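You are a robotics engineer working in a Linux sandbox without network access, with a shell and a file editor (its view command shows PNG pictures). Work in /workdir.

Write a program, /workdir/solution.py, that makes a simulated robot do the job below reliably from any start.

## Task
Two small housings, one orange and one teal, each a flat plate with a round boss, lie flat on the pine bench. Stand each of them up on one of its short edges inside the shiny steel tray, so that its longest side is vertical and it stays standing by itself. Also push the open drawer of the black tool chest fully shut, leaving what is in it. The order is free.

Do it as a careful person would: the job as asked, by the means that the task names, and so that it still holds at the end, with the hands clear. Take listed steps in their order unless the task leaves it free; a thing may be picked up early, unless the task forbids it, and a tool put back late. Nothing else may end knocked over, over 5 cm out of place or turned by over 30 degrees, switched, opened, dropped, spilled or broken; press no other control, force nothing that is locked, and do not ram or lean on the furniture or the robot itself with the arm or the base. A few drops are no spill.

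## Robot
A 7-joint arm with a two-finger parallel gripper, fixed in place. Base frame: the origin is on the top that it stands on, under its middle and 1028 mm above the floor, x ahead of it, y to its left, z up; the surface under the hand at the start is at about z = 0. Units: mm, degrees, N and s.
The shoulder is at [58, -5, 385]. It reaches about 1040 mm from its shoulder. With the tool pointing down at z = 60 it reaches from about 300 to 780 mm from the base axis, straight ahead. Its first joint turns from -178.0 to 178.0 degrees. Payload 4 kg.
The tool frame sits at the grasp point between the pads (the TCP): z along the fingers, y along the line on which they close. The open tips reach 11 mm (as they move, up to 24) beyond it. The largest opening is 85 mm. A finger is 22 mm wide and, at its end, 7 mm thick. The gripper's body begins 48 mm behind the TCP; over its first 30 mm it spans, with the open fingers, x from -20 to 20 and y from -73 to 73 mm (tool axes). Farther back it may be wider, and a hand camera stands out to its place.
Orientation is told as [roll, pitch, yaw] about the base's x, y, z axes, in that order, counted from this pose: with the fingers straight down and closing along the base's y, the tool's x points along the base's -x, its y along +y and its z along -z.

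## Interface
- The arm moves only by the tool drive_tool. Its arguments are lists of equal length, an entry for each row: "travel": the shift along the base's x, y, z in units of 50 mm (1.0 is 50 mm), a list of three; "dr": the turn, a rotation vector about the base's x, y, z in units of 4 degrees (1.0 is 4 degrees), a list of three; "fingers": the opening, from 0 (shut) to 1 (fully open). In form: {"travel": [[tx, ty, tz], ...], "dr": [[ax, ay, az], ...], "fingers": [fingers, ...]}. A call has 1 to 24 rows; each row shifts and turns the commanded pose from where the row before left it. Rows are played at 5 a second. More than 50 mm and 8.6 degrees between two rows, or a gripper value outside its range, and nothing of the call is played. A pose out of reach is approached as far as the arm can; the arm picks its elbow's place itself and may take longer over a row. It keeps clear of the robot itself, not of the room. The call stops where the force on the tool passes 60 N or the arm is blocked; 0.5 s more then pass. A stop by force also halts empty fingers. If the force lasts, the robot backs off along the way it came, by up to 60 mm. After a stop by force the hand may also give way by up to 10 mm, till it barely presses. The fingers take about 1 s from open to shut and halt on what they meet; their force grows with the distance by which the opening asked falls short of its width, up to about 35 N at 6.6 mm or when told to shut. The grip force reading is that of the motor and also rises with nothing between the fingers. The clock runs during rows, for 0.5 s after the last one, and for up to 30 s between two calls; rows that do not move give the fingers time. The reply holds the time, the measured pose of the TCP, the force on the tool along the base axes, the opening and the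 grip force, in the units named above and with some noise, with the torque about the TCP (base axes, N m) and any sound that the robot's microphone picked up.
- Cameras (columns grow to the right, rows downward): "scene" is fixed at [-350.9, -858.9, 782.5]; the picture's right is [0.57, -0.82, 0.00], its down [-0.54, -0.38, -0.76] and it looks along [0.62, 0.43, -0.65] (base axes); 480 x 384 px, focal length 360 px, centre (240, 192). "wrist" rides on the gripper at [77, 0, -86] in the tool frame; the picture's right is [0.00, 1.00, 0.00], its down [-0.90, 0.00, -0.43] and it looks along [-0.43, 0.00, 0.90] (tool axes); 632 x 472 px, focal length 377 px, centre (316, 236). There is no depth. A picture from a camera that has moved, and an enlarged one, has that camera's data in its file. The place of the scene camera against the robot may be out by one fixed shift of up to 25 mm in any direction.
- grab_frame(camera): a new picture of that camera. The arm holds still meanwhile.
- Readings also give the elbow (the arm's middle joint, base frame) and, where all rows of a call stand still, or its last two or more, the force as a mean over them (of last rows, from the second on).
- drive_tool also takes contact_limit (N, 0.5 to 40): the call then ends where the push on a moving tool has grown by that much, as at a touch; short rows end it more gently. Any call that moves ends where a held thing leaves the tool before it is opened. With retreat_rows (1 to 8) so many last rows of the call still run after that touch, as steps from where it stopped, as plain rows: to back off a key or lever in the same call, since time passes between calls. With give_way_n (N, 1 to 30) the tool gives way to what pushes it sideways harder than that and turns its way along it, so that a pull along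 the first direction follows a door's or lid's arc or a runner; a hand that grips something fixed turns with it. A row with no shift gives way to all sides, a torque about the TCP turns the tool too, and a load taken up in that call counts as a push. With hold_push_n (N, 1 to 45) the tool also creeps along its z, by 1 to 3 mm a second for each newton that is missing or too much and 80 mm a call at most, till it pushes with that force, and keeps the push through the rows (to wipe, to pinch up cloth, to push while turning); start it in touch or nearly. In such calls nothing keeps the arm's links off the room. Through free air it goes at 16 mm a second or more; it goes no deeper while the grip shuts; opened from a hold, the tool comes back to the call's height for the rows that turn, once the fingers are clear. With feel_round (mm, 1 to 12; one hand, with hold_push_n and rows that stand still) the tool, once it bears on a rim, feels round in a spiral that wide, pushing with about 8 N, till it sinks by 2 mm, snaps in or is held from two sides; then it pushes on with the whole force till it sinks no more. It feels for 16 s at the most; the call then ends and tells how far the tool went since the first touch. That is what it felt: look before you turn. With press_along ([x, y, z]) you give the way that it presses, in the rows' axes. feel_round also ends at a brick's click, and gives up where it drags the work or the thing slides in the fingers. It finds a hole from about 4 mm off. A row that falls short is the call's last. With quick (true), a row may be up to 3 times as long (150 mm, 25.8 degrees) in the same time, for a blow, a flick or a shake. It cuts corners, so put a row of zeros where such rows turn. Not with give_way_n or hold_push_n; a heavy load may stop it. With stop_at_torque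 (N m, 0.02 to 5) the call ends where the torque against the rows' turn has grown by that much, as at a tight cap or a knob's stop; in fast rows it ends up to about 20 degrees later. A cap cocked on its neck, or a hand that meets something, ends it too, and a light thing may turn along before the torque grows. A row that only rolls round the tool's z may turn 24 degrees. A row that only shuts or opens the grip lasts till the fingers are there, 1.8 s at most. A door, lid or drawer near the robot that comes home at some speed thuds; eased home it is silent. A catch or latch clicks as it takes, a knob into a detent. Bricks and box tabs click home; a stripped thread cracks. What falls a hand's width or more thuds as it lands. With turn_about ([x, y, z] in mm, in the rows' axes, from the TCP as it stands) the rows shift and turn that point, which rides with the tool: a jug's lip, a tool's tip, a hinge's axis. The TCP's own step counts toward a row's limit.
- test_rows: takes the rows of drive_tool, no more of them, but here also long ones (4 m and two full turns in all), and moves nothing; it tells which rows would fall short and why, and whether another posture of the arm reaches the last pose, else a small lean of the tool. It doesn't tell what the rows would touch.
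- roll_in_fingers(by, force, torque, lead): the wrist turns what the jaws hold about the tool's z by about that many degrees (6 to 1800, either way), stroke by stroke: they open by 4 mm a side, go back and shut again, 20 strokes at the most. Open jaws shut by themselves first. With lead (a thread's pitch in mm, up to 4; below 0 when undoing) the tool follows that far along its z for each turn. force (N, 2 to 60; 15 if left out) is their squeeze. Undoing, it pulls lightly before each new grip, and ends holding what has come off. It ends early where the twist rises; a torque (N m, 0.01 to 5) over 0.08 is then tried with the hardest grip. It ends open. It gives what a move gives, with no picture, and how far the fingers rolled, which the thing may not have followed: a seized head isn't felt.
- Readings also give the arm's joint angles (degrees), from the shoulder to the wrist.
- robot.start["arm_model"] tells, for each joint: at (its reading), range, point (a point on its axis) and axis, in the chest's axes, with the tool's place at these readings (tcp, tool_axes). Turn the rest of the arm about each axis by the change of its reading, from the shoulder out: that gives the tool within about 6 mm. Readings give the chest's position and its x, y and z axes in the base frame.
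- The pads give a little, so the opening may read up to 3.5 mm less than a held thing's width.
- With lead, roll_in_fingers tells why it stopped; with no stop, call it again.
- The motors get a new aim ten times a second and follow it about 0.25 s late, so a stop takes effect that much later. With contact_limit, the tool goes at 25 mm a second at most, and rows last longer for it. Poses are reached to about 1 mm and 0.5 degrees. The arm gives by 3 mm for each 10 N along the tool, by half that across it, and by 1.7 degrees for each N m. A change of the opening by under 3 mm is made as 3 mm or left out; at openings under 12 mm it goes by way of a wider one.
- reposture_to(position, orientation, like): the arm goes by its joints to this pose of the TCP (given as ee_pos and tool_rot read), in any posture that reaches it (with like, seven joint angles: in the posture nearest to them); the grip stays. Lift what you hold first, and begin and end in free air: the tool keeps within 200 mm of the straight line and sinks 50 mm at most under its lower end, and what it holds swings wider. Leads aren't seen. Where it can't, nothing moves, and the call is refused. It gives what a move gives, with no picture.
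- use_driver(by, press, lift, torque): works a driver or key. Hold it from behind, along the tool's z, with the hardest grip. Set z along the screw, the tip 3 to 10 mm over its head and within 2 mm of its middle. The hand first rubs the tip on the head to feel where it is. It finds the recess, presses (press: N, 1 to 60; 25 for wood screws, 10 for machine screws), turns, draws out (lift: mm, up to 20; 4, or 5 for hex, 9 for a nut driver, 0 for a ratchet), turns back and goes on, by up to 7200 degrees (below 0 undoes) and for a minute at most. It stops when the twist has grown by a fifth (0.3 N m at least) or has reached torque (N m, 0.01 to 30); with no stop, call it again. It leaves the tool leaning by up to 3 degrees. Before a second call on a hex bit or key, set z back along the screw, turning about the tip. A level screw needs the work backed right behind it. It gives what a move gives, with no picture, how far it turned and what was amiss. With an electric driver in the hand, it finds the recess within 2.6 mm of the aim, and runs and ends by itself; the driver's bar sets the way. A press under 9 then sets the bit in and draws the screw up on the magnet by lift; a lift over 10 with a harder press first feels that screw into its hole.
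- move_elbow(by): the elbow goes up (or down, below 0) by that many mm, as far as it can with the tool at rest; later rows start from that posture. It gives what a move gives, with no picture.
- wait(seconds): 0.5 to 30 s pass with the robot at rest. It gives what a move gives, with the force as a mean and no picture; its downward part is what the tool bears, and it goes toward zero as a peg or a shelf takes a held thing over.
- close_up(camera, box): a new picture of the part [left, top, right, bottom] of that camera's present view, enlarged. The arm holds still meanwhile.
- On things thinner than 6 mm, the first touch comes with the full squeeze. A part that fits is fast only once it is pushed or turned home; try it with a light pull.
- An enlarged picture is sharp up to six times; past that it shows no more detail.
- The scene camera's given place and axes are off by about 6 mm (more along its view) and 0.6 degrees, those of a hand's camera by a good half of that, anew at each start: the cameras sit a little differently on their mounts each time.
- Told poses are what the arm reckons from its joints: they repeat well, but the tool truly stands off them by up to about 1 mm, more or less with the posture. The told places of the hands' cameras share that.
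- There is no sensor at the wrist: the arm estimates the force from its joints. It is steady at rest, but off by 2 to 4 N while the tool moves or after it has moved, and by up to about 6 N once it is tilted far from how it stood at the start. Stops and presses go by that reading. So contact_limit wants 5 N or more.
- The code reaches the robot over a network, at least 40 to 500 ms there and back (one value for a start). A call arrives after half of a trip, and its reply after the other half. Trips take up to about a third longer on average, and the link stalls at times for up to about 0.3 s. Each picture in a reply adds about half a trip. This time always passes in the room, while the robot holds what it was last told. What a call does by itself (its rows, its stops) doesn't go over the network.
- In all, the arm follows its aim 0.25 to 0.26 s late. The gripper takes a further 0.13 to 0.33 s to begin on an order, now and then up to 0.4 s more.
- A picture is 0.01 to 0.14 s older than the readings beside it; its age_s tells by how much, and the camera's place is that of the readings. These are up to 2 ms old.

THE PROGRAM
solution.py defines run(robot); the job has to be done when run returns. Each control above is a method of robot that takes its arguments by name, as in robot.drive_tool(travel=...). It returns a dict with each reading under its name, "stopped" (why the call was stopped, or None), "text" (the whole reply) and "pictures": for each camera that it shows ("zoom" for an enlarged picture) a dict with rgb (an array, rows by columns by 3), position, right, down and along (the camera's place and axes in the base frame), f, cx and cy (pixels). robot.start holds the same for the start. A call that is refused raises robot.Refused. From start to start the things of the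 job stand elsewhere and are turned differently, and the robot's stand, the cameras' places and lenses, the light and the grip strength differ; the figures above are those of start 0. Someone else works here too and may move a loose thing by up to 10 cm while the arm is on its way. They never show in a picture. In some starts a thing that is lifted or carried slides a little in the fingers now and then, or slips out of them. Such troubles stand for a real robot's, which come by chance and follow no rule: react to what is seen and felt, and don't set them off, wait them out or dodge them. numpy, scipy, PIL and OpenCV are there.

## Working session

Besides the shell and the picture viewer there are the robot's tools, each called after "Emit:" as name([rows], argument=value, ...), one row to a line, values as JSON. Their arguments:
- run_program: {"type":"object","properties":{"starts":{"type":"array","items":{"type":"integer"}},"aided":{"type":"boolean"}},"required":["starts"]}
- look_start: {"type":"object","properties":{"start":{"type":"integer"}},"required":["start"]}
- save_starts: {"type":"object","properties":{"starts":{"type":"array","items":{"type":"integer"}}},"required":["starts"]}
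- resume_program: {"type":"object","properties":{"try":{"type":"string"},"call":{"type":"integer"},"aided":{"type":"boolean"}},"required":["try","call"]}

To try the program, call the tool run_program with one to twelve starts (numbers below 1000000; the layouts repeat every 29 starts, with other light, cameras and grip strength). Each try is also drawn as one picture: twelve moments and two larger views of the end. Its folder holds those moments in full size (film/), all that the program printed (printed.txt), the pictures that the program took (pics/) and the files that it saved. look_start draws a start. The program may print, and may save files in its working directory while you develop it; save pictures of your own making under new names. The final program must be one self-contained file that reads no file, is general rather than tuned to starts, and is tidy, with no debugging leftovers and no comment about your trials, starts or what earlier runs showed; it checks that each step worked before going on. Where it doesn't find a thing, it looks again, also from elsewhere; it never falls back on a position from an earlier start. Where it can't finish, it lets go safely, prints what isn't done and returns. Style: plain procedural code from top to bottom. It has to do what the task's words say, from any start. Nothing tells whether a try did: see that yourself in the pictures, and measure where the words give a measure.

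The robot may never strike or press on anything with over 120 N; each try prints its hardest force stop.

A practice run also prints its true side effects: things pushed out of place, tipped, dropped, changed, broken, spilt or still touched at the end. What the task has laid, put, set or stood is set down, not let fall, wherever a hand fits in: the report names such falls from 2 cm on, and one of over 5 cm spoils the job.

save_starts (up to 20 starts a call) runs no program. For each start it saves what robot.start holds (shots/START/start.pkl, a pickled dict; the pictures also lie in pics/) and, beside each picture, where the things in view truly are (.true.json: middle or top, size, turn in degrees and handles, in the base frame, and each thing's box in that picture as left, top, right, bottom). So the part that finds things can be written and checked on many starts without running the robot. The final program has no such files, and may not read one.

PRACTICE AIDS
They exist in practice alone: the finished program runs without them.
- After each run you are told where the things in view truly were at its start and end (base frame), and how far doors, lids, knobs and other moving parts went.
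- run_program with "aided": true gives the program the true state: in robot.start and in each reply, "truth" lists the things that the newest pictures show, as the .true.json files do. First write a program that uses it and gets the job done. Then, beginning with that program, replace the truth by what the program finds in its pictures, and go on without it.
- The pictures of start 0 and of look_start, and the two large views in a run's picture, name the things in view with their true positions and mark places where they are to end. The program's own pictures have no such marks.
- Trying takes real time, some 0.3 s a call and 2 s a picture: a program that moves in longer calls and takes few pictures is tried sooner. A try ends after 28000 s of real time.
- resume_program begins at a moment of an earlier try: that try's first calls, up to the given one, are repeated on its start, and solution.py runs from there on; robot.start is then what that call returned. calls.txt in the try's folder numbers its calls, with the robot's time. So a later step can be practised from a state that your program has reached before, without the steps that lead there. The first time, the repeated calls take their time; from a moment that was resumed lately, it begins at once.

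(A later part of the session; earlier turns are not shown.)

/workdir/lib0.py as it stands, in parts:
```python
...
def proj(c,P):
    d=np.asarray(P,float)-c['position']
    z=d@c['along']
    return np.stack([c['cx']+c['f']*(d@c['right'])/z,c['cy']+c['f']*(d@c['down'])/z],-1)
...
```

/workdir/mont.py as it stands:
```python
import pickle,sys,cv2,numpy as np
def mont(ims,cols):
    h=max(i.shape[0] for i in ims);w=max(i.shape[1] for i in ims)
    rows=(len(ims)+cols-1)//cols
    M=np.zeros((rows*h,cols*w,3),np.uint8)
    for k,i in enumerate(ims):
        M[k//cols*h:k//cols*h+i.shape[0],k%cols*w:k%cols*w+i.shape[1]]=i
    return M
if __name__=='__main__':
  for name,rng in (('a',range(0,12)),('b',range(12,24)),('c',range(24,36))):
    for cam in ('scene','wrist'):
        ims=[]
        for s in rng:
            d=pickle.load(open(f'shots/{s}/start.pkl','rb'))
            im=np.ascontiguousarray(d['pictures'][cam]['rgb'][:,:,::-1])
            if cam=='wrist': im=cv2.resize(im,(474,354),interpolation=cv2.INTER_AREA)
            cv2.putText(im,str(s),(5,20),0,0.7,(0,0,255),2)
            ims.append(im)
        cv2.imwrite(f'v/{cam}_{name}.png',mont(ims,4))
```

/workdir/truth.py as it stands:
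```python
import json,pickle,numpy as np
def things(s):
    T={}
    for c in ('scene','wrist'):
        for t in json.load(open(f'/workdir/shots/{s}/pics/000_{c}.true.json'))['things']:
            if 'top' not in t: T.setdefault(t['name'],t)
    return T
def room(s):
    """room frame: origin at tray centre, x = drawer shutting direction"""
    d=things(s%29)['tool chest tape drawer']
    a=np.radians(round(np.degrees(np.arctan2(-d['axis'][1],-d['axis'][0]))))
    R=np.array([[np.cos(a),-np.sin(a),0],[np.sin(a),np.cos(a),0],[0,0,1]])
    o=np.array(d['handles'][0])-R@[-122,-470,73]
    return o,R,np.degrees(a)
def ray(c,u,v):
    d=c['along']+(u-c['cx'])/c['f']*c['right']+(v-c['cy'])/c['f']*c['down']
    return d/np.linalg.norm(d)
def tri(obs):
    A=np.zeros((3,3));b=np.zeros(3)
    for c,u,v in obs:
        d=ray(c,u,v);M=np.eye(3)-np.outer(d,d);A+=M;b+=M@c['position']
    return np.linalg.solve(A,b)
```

View /workdir/v/a.png

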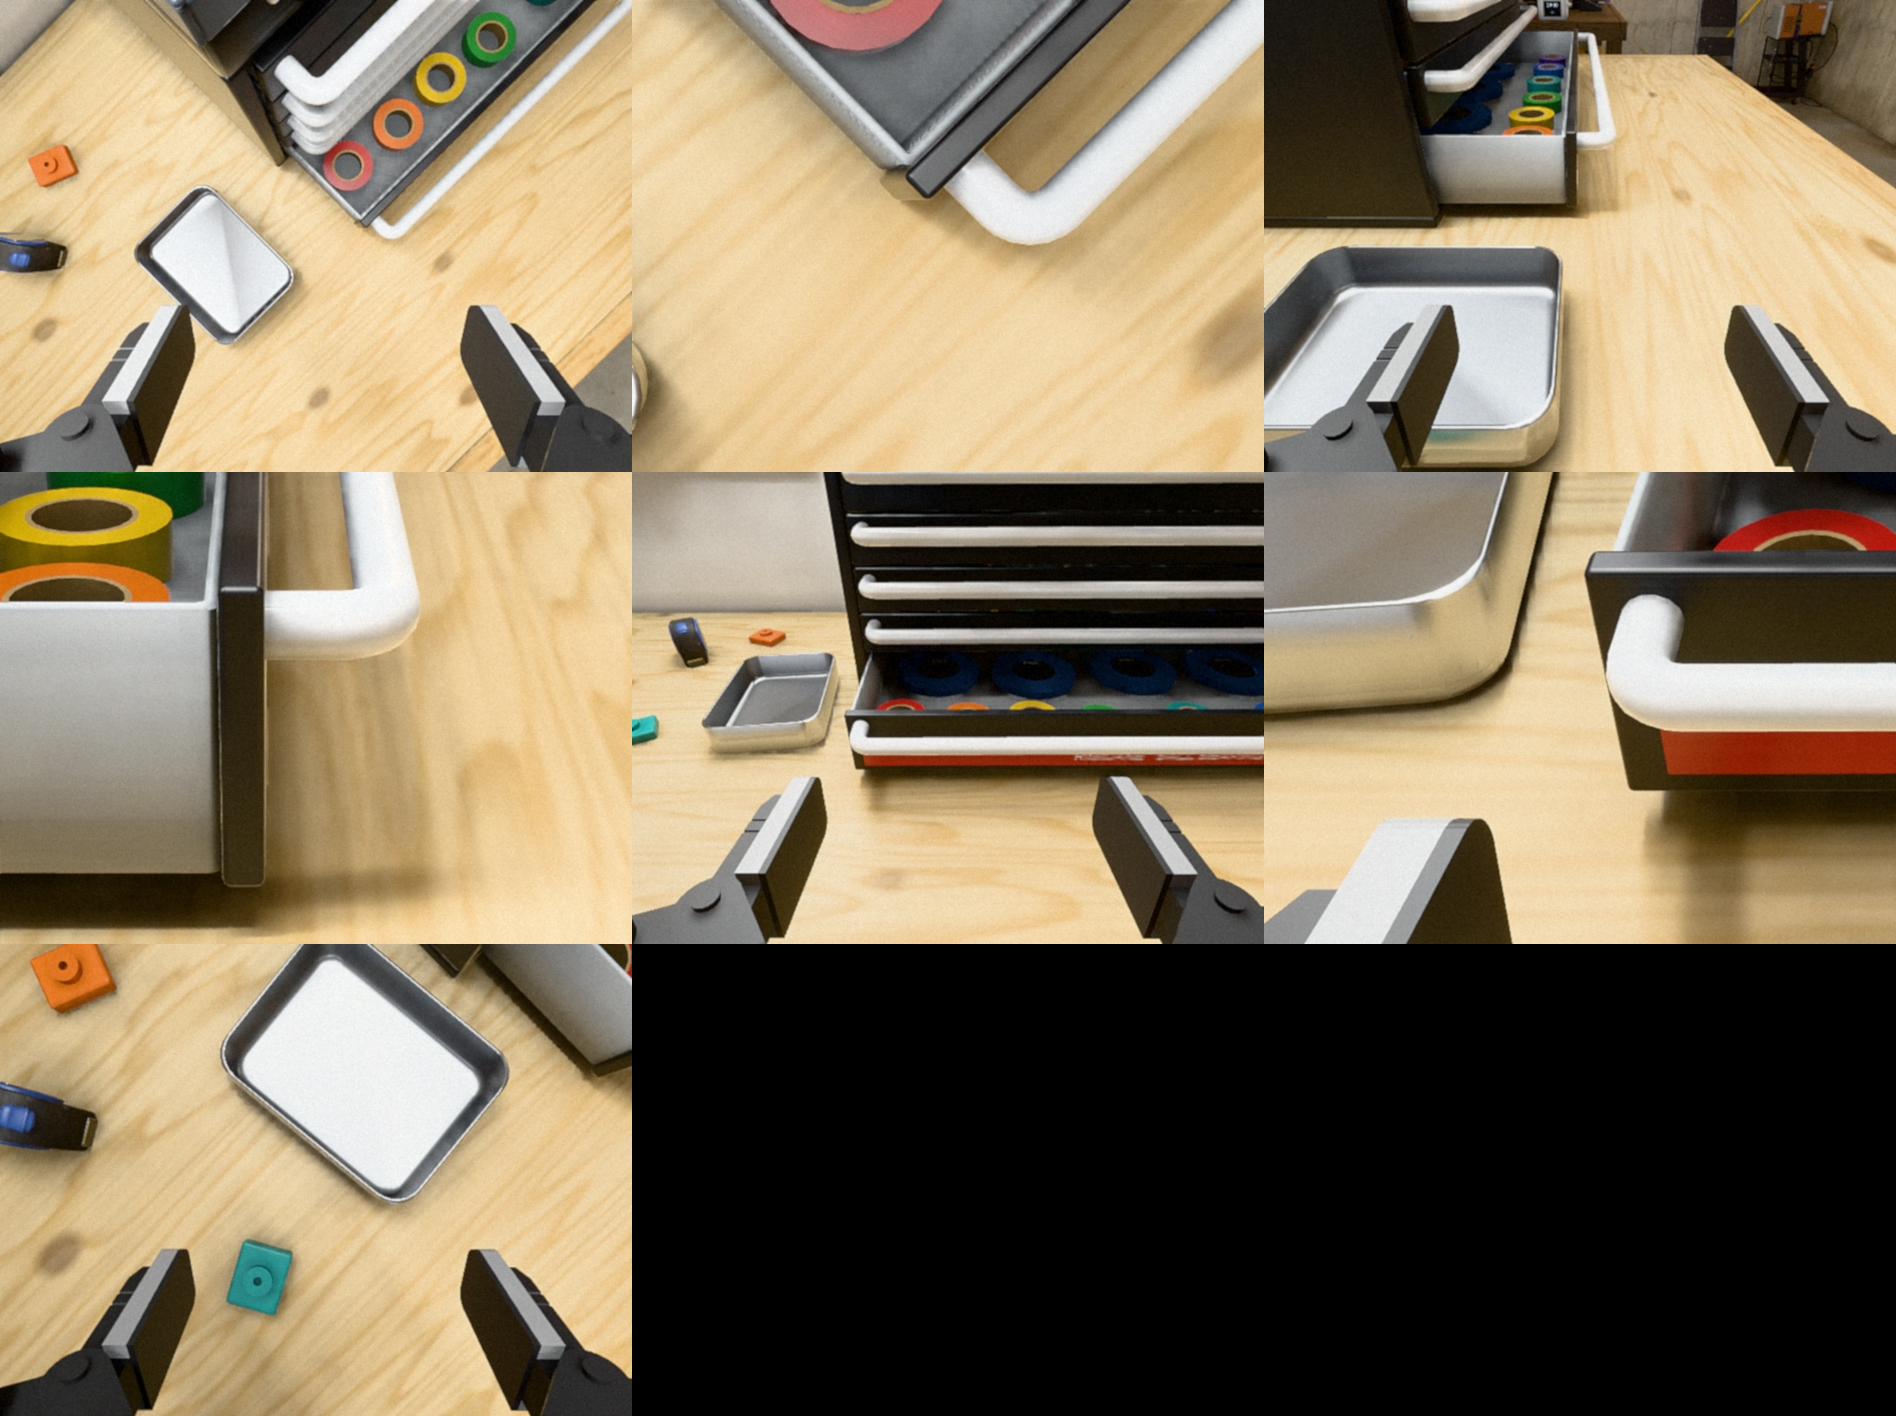

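```bash
cd /workdir; cat >> truth.py <<'E'
def load(f):
    import cv2
    c=json.load(open(f+'.json'))
    for k in ('position','right','down','along'): c[k]=np.array(c[k])
    c['rgb']=np.ascontiguousarray(cv2.imread(f+'.png')[:,:,::-1]);return c
def toroom(c,s):
    o,R,a=room(s);c=dict(c);c['position']=R.T@(c['position']-o)
    for k in ('right','down','along'): c[k]=R.T@c[k]
    return c
def onplane(c,u,v,ax,val):
    d=ray(c,u,v);return np.round(c['position']+d*(val-c['position'][ax])/d[ax],1)
E
cat > t1.py <<'E'
from truth import *
from lib0 import proj
import cv2
from mont import mont
g=lambda n:toroom(load('runs/007_start16/pics/'+n),16)
top,topz,side,sidez,fr,frz=[g(n) for n in('005_wrist','006_zoom','010_wrist','011_zoom','015_wrist','016_zoom')]
A=tri([(topz,295,196),(sidez,263,116),(frz,324,98)]);print(A)
print(tri([(sidez,264,413),(frz,368,318)]))
print('panel back',onplane(sidez,220,116,1,A[1]))
print('chest corner',tri([(top,279,165),(side,175,225)]),onplane(top,279,165,2,0),onplane(side,175,225,2,0))
print('bar',onplane(frz,600,191,0,-122),onplane(frz,600,258,0,-122),onplane(sidez,345,60,2,73),onplane(sidez,410,60,2,73),onplane(topz,560,40,2,73),onplane(topz,600,70,2,73))
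print('post',onplane(topz,312,188,2,73),onplane(topz,350,150,2,73))
for v in (64,118,164,4): print('upper',onplane(fr,400,v,0,-2))
print('wall',onplane(fr,100,141,2,0),onplane(top,20,50,2,0))
E
python3 t1.py
```

```text
[ -95.29976077 -161.76392646   88.45857475]
[ -95.78354816 -161.50273991   16.1817638 ]
panel back [ -88.6 -161.8   87. ]
chest corner [  34.98342775 -146.87149629    2.27227173] [  37.5 -146.3    0. ] [  34.2 -150.4    0. ]
bar [-122.  -229.5   84.5] [-122.  -228.3   64.4] [-118.8 -241.2   73. ] [-135.8 -241.1   73. ] [-117.1 -246.9   73. ] [-131.2 -249.    73. ]
post [ -97.4 -167.7   73. ] [ -97.3 -182.9   73. ]
upper [  -2.  -338.9  226.5]
upper [  -2.  -345.1  176.1]
upper [  -2.  -351.3  126. ]
upper [  -2.  -333.   274.1]
wall [395.7 201.3   0. ] [386.2 -11.    0. ]
```

```bash
cd /workdir; cat > t1.py <<'E'
from truth import *
from lib0 import proj
import cv2,itertools
from mont import mont
def box(im,c,lo,hi,col,k):
    P=np.array(list(itertools.product(*zip(lo,hi))),float)
    for i in range(8):
        for j in range(i):
            if bin(i^j).count('1')==1:
                Q=P[i]+np.linspace(0,1,20)[:,None]*(P[j]-P[i]);Q=Q[(Q-c['position'])@c['along']>50]
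                if len(Q)>1: cv2.polylines(im,[(proj(c,Q)*k).astype(np.int32)],False,col,1)
ims=[]
for s in (0,4,13,25,27,2):
    c=pickle.load(open(f'shots/{s}/start.pkl','rb'))['pictures']['scene'];k=1.3
    im=cv2.resize(np.ascontiguousarray(c['rgb'][:,:,::-1]),None,fx=k,fy=k,interpolation=cv2.INTER_CUBIC)
    box(im,c,(-140,-110,70),(150,110,100),(0,255,0),k)
    r=toroom(c,s)
    box(im,r,(33,-795,0),(350,-145,380),(0,0,255),k)
    box(im,r,(260,180,370),(390,700,400),(255,0,255),k)
    box(im,r,(-400,-1000,0),(390,1200,0),(255,0,0),k)
    ims.append(im)
cv2.imwrite('v/a.png',mont(ims,3))
E
python3 t1.py
```

```text
(no output)
```

View /workdir/v/a.png

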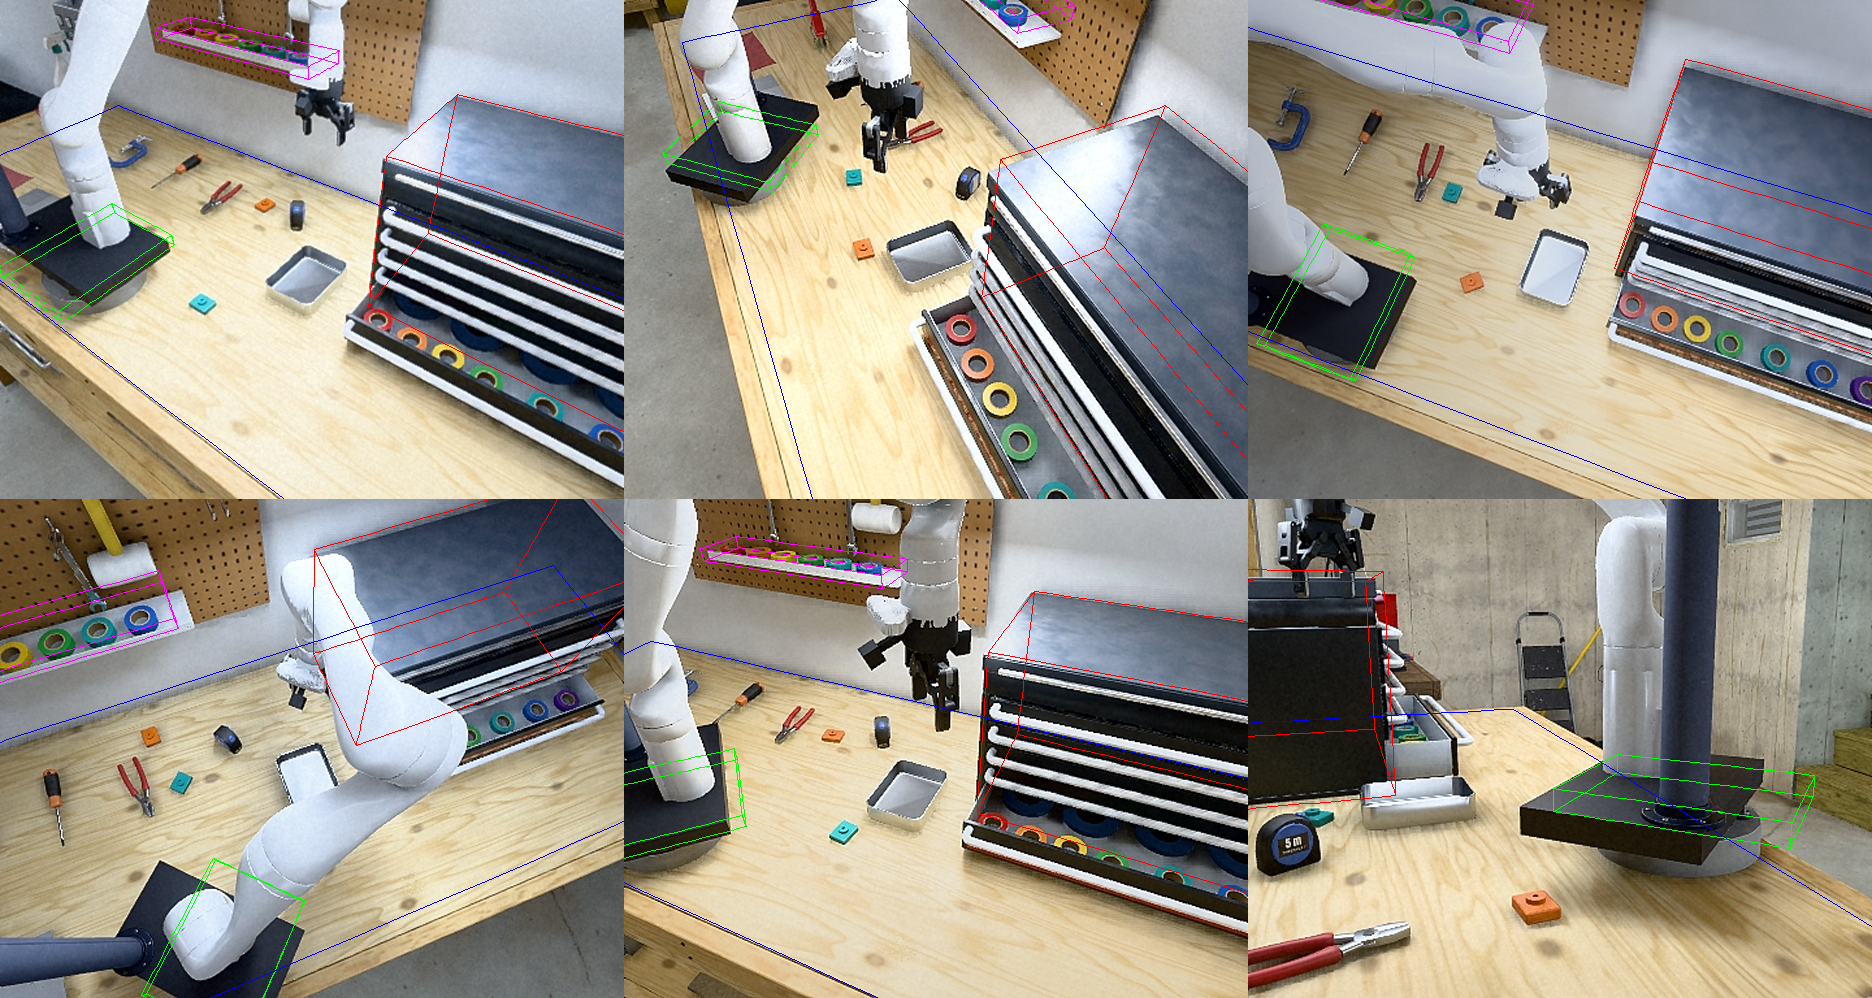

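```bash
cd /workdir; cat > t1.py <<'E'
from truth import *
g=lambda s:pickle.load(open(f'shots/{s}/start.pkl','rb'))['pictures']['scene']
for s,pts in ((25,[(159,362),(304,436),(137,452)]),(4,[(194,104),(128,192),(41,168)]),(13,[(166,268),(128,362),(5,300)]),(2,[(273,308),(452,338),(515,258),(435,316)])):
    print(s,[onplane(g(s),u/1.3,v/1.3,2,100).tolist() for u,v in pts])
c=g(2);P=onplane(c,452/1.3,338/1.3,2,100);print(onplane(c,452/1.3,365/1.3,1,P[1]))
E
python3 t1.py
```

```text
25 [[96.5, 215.9, 100.0], [89.0, -136.5, 100.0], [-75.5, 161.9, 100.0]]
4 [[112.3, 190.4, 100.0], [130.9, -148.6, 100.0], [-102.2, -149.7, 100.0]]
13 [[122.5, -130.8, 100.0], [-90.1, -144.2, 100.0], [-60.1, 168.8, 100.0]]
2 [[149.2, 194.3, 100.0], [-63.0, 200.1, 100.0], [-56.6, -190.5, 100.0], [-27.4, 138.9, 100.0]]
[-64.3 200.1  71.1]
```

```bash
mkdir -p /workdir/src; cd /workdir; cat > src/p2_arm.py <<'E'


# ---------------------------------------------------------------- geometry

def turn(axis, degrees):
    return Rotation.from_euler(axis, degrees, degrees=True).as_matrix()


def angle_between(axes_a, axes_b):
    return np.degrees(Rotation.from_matrix(axes_a @ axes_b.T).magnitude())


def tool_axes(heading, tilt):
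    """Tool axes with the camera on the side of heading; tilt > 0 leans the fingers that way."""
    return turn("z", heading + 180.0) @ turn("y", tilt) @ FINGERS_DOWN


def from_frame(frame, points):
    """Base coordinates of points given in an upright frame (x, y, yaw)."""
    return np.asarray(points, float) @ turn("z", frame[2]).T + [frame[0], frame[1], 0.0]


def to_frame(frame, points):
    return (np.asarray(points, float) - [frame[0], frame[1], 0.0]) @ turn("z", frame[2])


def corners(low, high):
    return np.array(list(itertools.product(*zip(low, high))), float)


def box_distance(points, low, high):
    beyond = np.maximum(np.asarray(low) - points, points - np.asarray(high))
    return np.linalg.norm(np.maximum(beyond, 0.0), axis=-1) + np.minimum(beyond.max(axis=-1), 0.0)


# ---------------------------------------------------------------- kinematics

def read_pose(reply):
    return np.array(reply["ee_pos"], float), turn("xyz", reply["tool_rot"]) @ FINGERS_DOWN


def load_arm(start):
    model = start["arm_model"]
    chest_axes = np.array(start["chest axes"], float)
    axes = np.array(model["axis"]) @ chest_axes
    arm["axes"] = axes / np.linalg.norm(axes, axis=1, keepdims=True)
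    arm["points"] = np.array(model["point"]) @ chest_axes + start["chest position"]
    arm["at"] = np.array(model["at"], float)
    arm["range"] = np.array(model["range"], float)
    arm["start_pose"] = arm["aim"] = read_pose(start)
    arm["reply"] = start
    arm["opening"] = FULL_OPENING


def forward(postures):
    """TCP, tool axes, joint points and joint axes for each row of joint angles."""
    angles = np.radians(np.atleast_2d(postures) - arm["at"])
    rotation = np.tile(np.eye(3), (len(angles), 1, 1))
    shift = np.zeros((len(angles), 3))
    points, axes = [], []
    for point, axis, angle in zip(arm["points"], arm["axes"], angles.T):
        points.append(rotation @ point + shift)
        axes.append(rotation @ axis)
        rotation = rotation @ Rotation.from_rotvec(angle[:, None] * axis).as_matrix()
        shift = points[-1] - rotation @ point
    tcp, tool = arm["start_pose"]
    return rotation @ tcp + shift, rotation @ tool, np.stack(points, 1), np.stack(axes, 1)


def converge(postures, tcps, tools, rounds, swivel=None):
    """Smallest joint changes that reach the poses; with swivel, the third joint is held there."""
    postures = np.array(postures, float)
    for _ in range(rounds + 1):
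        tcp, tool, points, axes = forward(postures)
        error = np.hstack([(tcps - tcp) / 300.0,
                           Rotation.from_matrix(tools @ tool.transpose(0, 2, 1)).as_rotvec()])
        jacobian = np.concatenate([np.cross(axes, tcp[:, None] - points) / 300.0, axes], axis=2)
        if swivel is not None:
            jacobian[:, 2] = 0.0
        normal = jacobian.transpose(0, 2, 1) @ jacobian + 1e-4 * np.eye(6)
        step = np.degrees(jacobian @ np.linalg.solve(normal, error[..., None]))[..., 0]
        postures += step / np.maximum(1.0, np.abs(step).max(axis=1, keepdims=True) / 20.0)
        if swivel is not None:
            postures[:, 2] += np.clip(swivel - postures[:, 2], -8.0, 8.0)
    return postures, np.linalg.norm(error, axis=1) < 2e-3


def joint_margin(postures):
    """Degrees to the nearest joint limit or to the stretched wrist."""
    margin = np.minimum(postures - arm["range"][:, 0], arm["range"][:, 1] - postures)
    margin[..., 3] = np.minimum(margin[..., 3] * 2.0, postures[..., 3] - 10.0)
    return np.minimum(margin.min(axis=-1), np.abs(postures[..., 5]))


def find_postures(tcps, tools, swivels=(0.0, -30.0, 30.0)):
    """Elbow-up postures for the poses, and for each of them the index of its pose."""
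    points = arm["points"]
    upper, fore = np.linalg.norm(points[3] - points[1]), np.linalg.norm(points[5] - points[3])
    offset = tcps - np.linalg.norm(arm["start_pose"][0] - points[5]) * tools[:, :, 2] - points[1]
    reach = np.clip(np.linalg.norm(offset, axis=1), upper - fore + 1.0, upper + fore - 1.0)
    seeds = np.zeros((len(tcps), 7))
    seeds[:, 0] = np.degrees(np.arctan2(offset[:, 1], offset[:, 0]))
    seeds[:, 1] = np.degrees(np.arctan2(np.hypot(offset[:, 0], offset[:, 1]), offset[:, 2])
                             - np.arccos((reach**2 + upper**2 - fore**2) / (2 * reach * upper)))
    seeds[:, 3] = np.degrees(np.arccos((reach**2 - upper**2 - fore**2) / (2 * upper * fore)))
    _, tool, _, axes = forward(seeds)
    wrist = np.stack([np.cross(axes[:, 5], axes[:, 4]), axes[:, 5], axes[:, 4]], axis=2)
    rest = wrist.transpose(0, 2, 1) @ tools @ tool.transpose(0, 2, 1) @ wrist
    seeds[:, 4] = np.degrees(np.arctan2(rest[:, 1, 2], rest[:, 0, 2]))
    seeds[:, 5] = np.degrees(np.arccos(np.clip(rest[:, 2, 2], -1.0, 1.0)))
    seeds[:, 6] = np.degrees(np.arctan2(rest[:, 2, 1], -rest[:, 2, 0]))
    seeds[:, 6] *= np.sign(axes[0, 4] @ axes[0, 6])

    index = np.tile(np.arange(len(tcps)), len(swivels))
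    postures, reached = converge(seeds[index], tcps[index], tools[index], 14,
                                 np.repeat(swivels, len(tcps)))
    flipped = postures * [1, 1, 1, 1, 1, -1, 1] + [0, 0, 0, 0, 180, 0, 180]
    postures = (np.vstack([postures, flipped]) + 180.0) % 360.0 - 180.0
    usable = np.tile(reached, 2) & (joint_margin(postures) > JOINT_MARGIN)
    return postures[usable], np.tile(index, 2)[usable]


# ---------------------------------------------------------------- motion

def posture_now():
    return np.array(arm["reply"]["joint angles"], float)


def note(reply, aim):
    """Remember the reply and the commanded pose, which a stop resets to where the tool is."""
    pose = read_pose(reply)
    on_course = np.linalg.norm(pose[0] - aim[0]) < 15.0 and angle_between(pose[1], aim[1]) < 5.0
    arrived = on_course and not reply["stopped"]
    arm["reply"], arm["aim"] = reply, aim if arrived else pose
    return arrived


def slide(robot, tcp, tool=None, step=25.0, **options):
    """Move the tool along a straight line, step mm a row. True if it got there."""
    tcp_from, tool_from = arm["aim"]
    shift = np.asarray(tcp, float) - tcp_from
    spin = Rotation.from_matrix((tool_from if tool is None else tool) @ tool_from.T)
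    spin = spin.as_rotvec(degrees=True)
    count = int(max(np.linalg.norm(shift) / step, np.linalg.norm(spin) / 5.0)) + 1
    for done in range(0, count, 24):
        rows = min(24, count - done)
        reply = robot.drive_tool(travel=[(shift / count / 50.0).tolist()] * rows,
                                 dr=[(spin / count / 4.0).tolist()] * rows,
                                 fingers=[arm["opening"] / FULL_OPENING] * rows, **options)
        share = (done + rows) / count
        turned = Rotation.from_rotvec(spin * share, degrees=True).as_matrix()
        if not note(reply, (tcp_from + shift * share, turned @ tool_from)):
            return False
    return True


def hold_still(robot, rows=2):
    """Stand still for some rows and give the mean force on the tool."""
    reply = robot.drive_tool(travel=[[0.0] * 3] * rows, dr=[[0.0] * 3] * rows,
                             fingers=[arm["opening"] / FULL_OPENING] * rows)
    note(reply, arm["aim"])
    return np.array(reply["ft_force"], float)


def set_fingers(robot, opening):
    arm["opening"] = float(np.clip(opening, 0.0, FULL_OPENING))
    hold_still(robot, 7)
    return arm["reply"]["width"]


def swing(robot, posture):
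    """Go by the joints, in legs short enough to keep to the checked path. True if it got there."""
    origin = posture_now()
    legs = int((np.abs(posture - origin) / [50, 30, 60, 40, 70, 50, 110]).max()) + 1
    for leg in range(1, legs + 1):
        waypoint = origin + (posture - origin) * leg / legs
        tcp, tool = (part[0] for part in forward(waypoint)[:2])
        angles = Rotation.from_matrix(tool @ FINGERS_DOWN.T).as_euler("xyz", degrees=True)
        try:
            reply = robot.reposture_to(position=tcp.tolist(), orientation=angles.tolist(),
                                       like=waypoint.tolist())
        except robot.Refused:
            return False
        if not note(reply, (tcp, tool)):
            return False
    return True
E
cat > src/p1_head.py <<'E'
import itertools

import cv2
import numpy as np
from scipy import ndimage, optimize
from scipy.spatial.transform import Rotation

FINGERS_DOWN = np.diag([-1.0, 1.0, -1.0])
FULL_OPENING = 85.0
JOINT_MARGIN = 8.0
arm = {}
E
cat src/p1_head.py src/p2_arm.py > solution.py; cat >> solution.py <<'E'
def run(robot):
    load_arm(robot.start)
    p,R=arm['aim']
    slide(robot,[p[0],p[1],460])
    azs=[-72,-36,0,36,72]
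    if p[1]>0: azs=azs[::-1]
    for az in azs:
        P=from_frame((60,0,az),[340,0,470])
        Q,i=find_postures(P[None],tool_axes(az,32)[None],(0.,))
        ok=swing(robot,Q[0])
        if not ok: print('fail',az,arm['reply']['text'])
        robot.grab_frame(camera='wrist')
E
cat > t1.py <<'E'
import pickle,time
from solution import *
st=pickle.load(open('shots/2/start.pkl','rb'));load_arm(st)
for az in (-72,0,72):
    P=from_frame((60,0,az),[340,0,470])
    print(np.round(find_postures(P[None],tool_axes(az,32)[None])[0],1))
rng=np.random.default_rng(0);N=500
P=np.c_[rng.uniform(300,600,N),rng.uniform(-200,200,N),np.full(N,90)]
T=np.array([tool_axes(rng.uniform(0,360),rng.choice([50,-40])) for _ in range(N)])
t=time.time();Q,i=find_postures(P,T);print(time.time()-t,len(Q),len(set(i)),np.abs(forward(Q)[0]-P[i]).max())
E
python3 t1.py
```

```text
[[ -72.3  -18.6    0.   117.9   -0.2   48.7    0.4]
 [-124.2  -23.1  -30.   117.1  -27.6   55.    31.6]
 [ -20.2  -24.8   30.   118.7   28.4   55.   -31.5]
 [-124.2  -23.1  -30.   117.1  152.4  -55.  -148.4]
 [ -20.2  -24.8   30.   118.7 -151.6  -55.   148.5]]
[[  -0.4  -18.5    0.   117.9   -0.2   48.7    0.5]
 [ -52.2  -23.1  -30.   117.1  -27.6   55.    31.6]
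 [  51.7  -24.8   30.   118.7   28.4   55.   -31.4]
 [ -52.2  -23.1  -30.   117.1  152.4  -55.  -148.4]
 [  51.7  -24.8   30.   118.7 -151.6  -55.   148.6]]
[[  71.6  -18.6    0.   117.9   -0.3   48.7    0.6]
 [  19.7  -23.1  -30.   117.1  -27.7   55.    31.7]
 [ 123.7  -24.8   30.   118.7   28.4   55.   -31.4]
 [  19.7  -23.1  -30.   117.1  152.3  -55.  -148.3]
 [ 123.7  -24.8   30.   118.7 -151.6  -55.   148.6]]
0.06538510322570801 1714 397 0.8215002639818749
```

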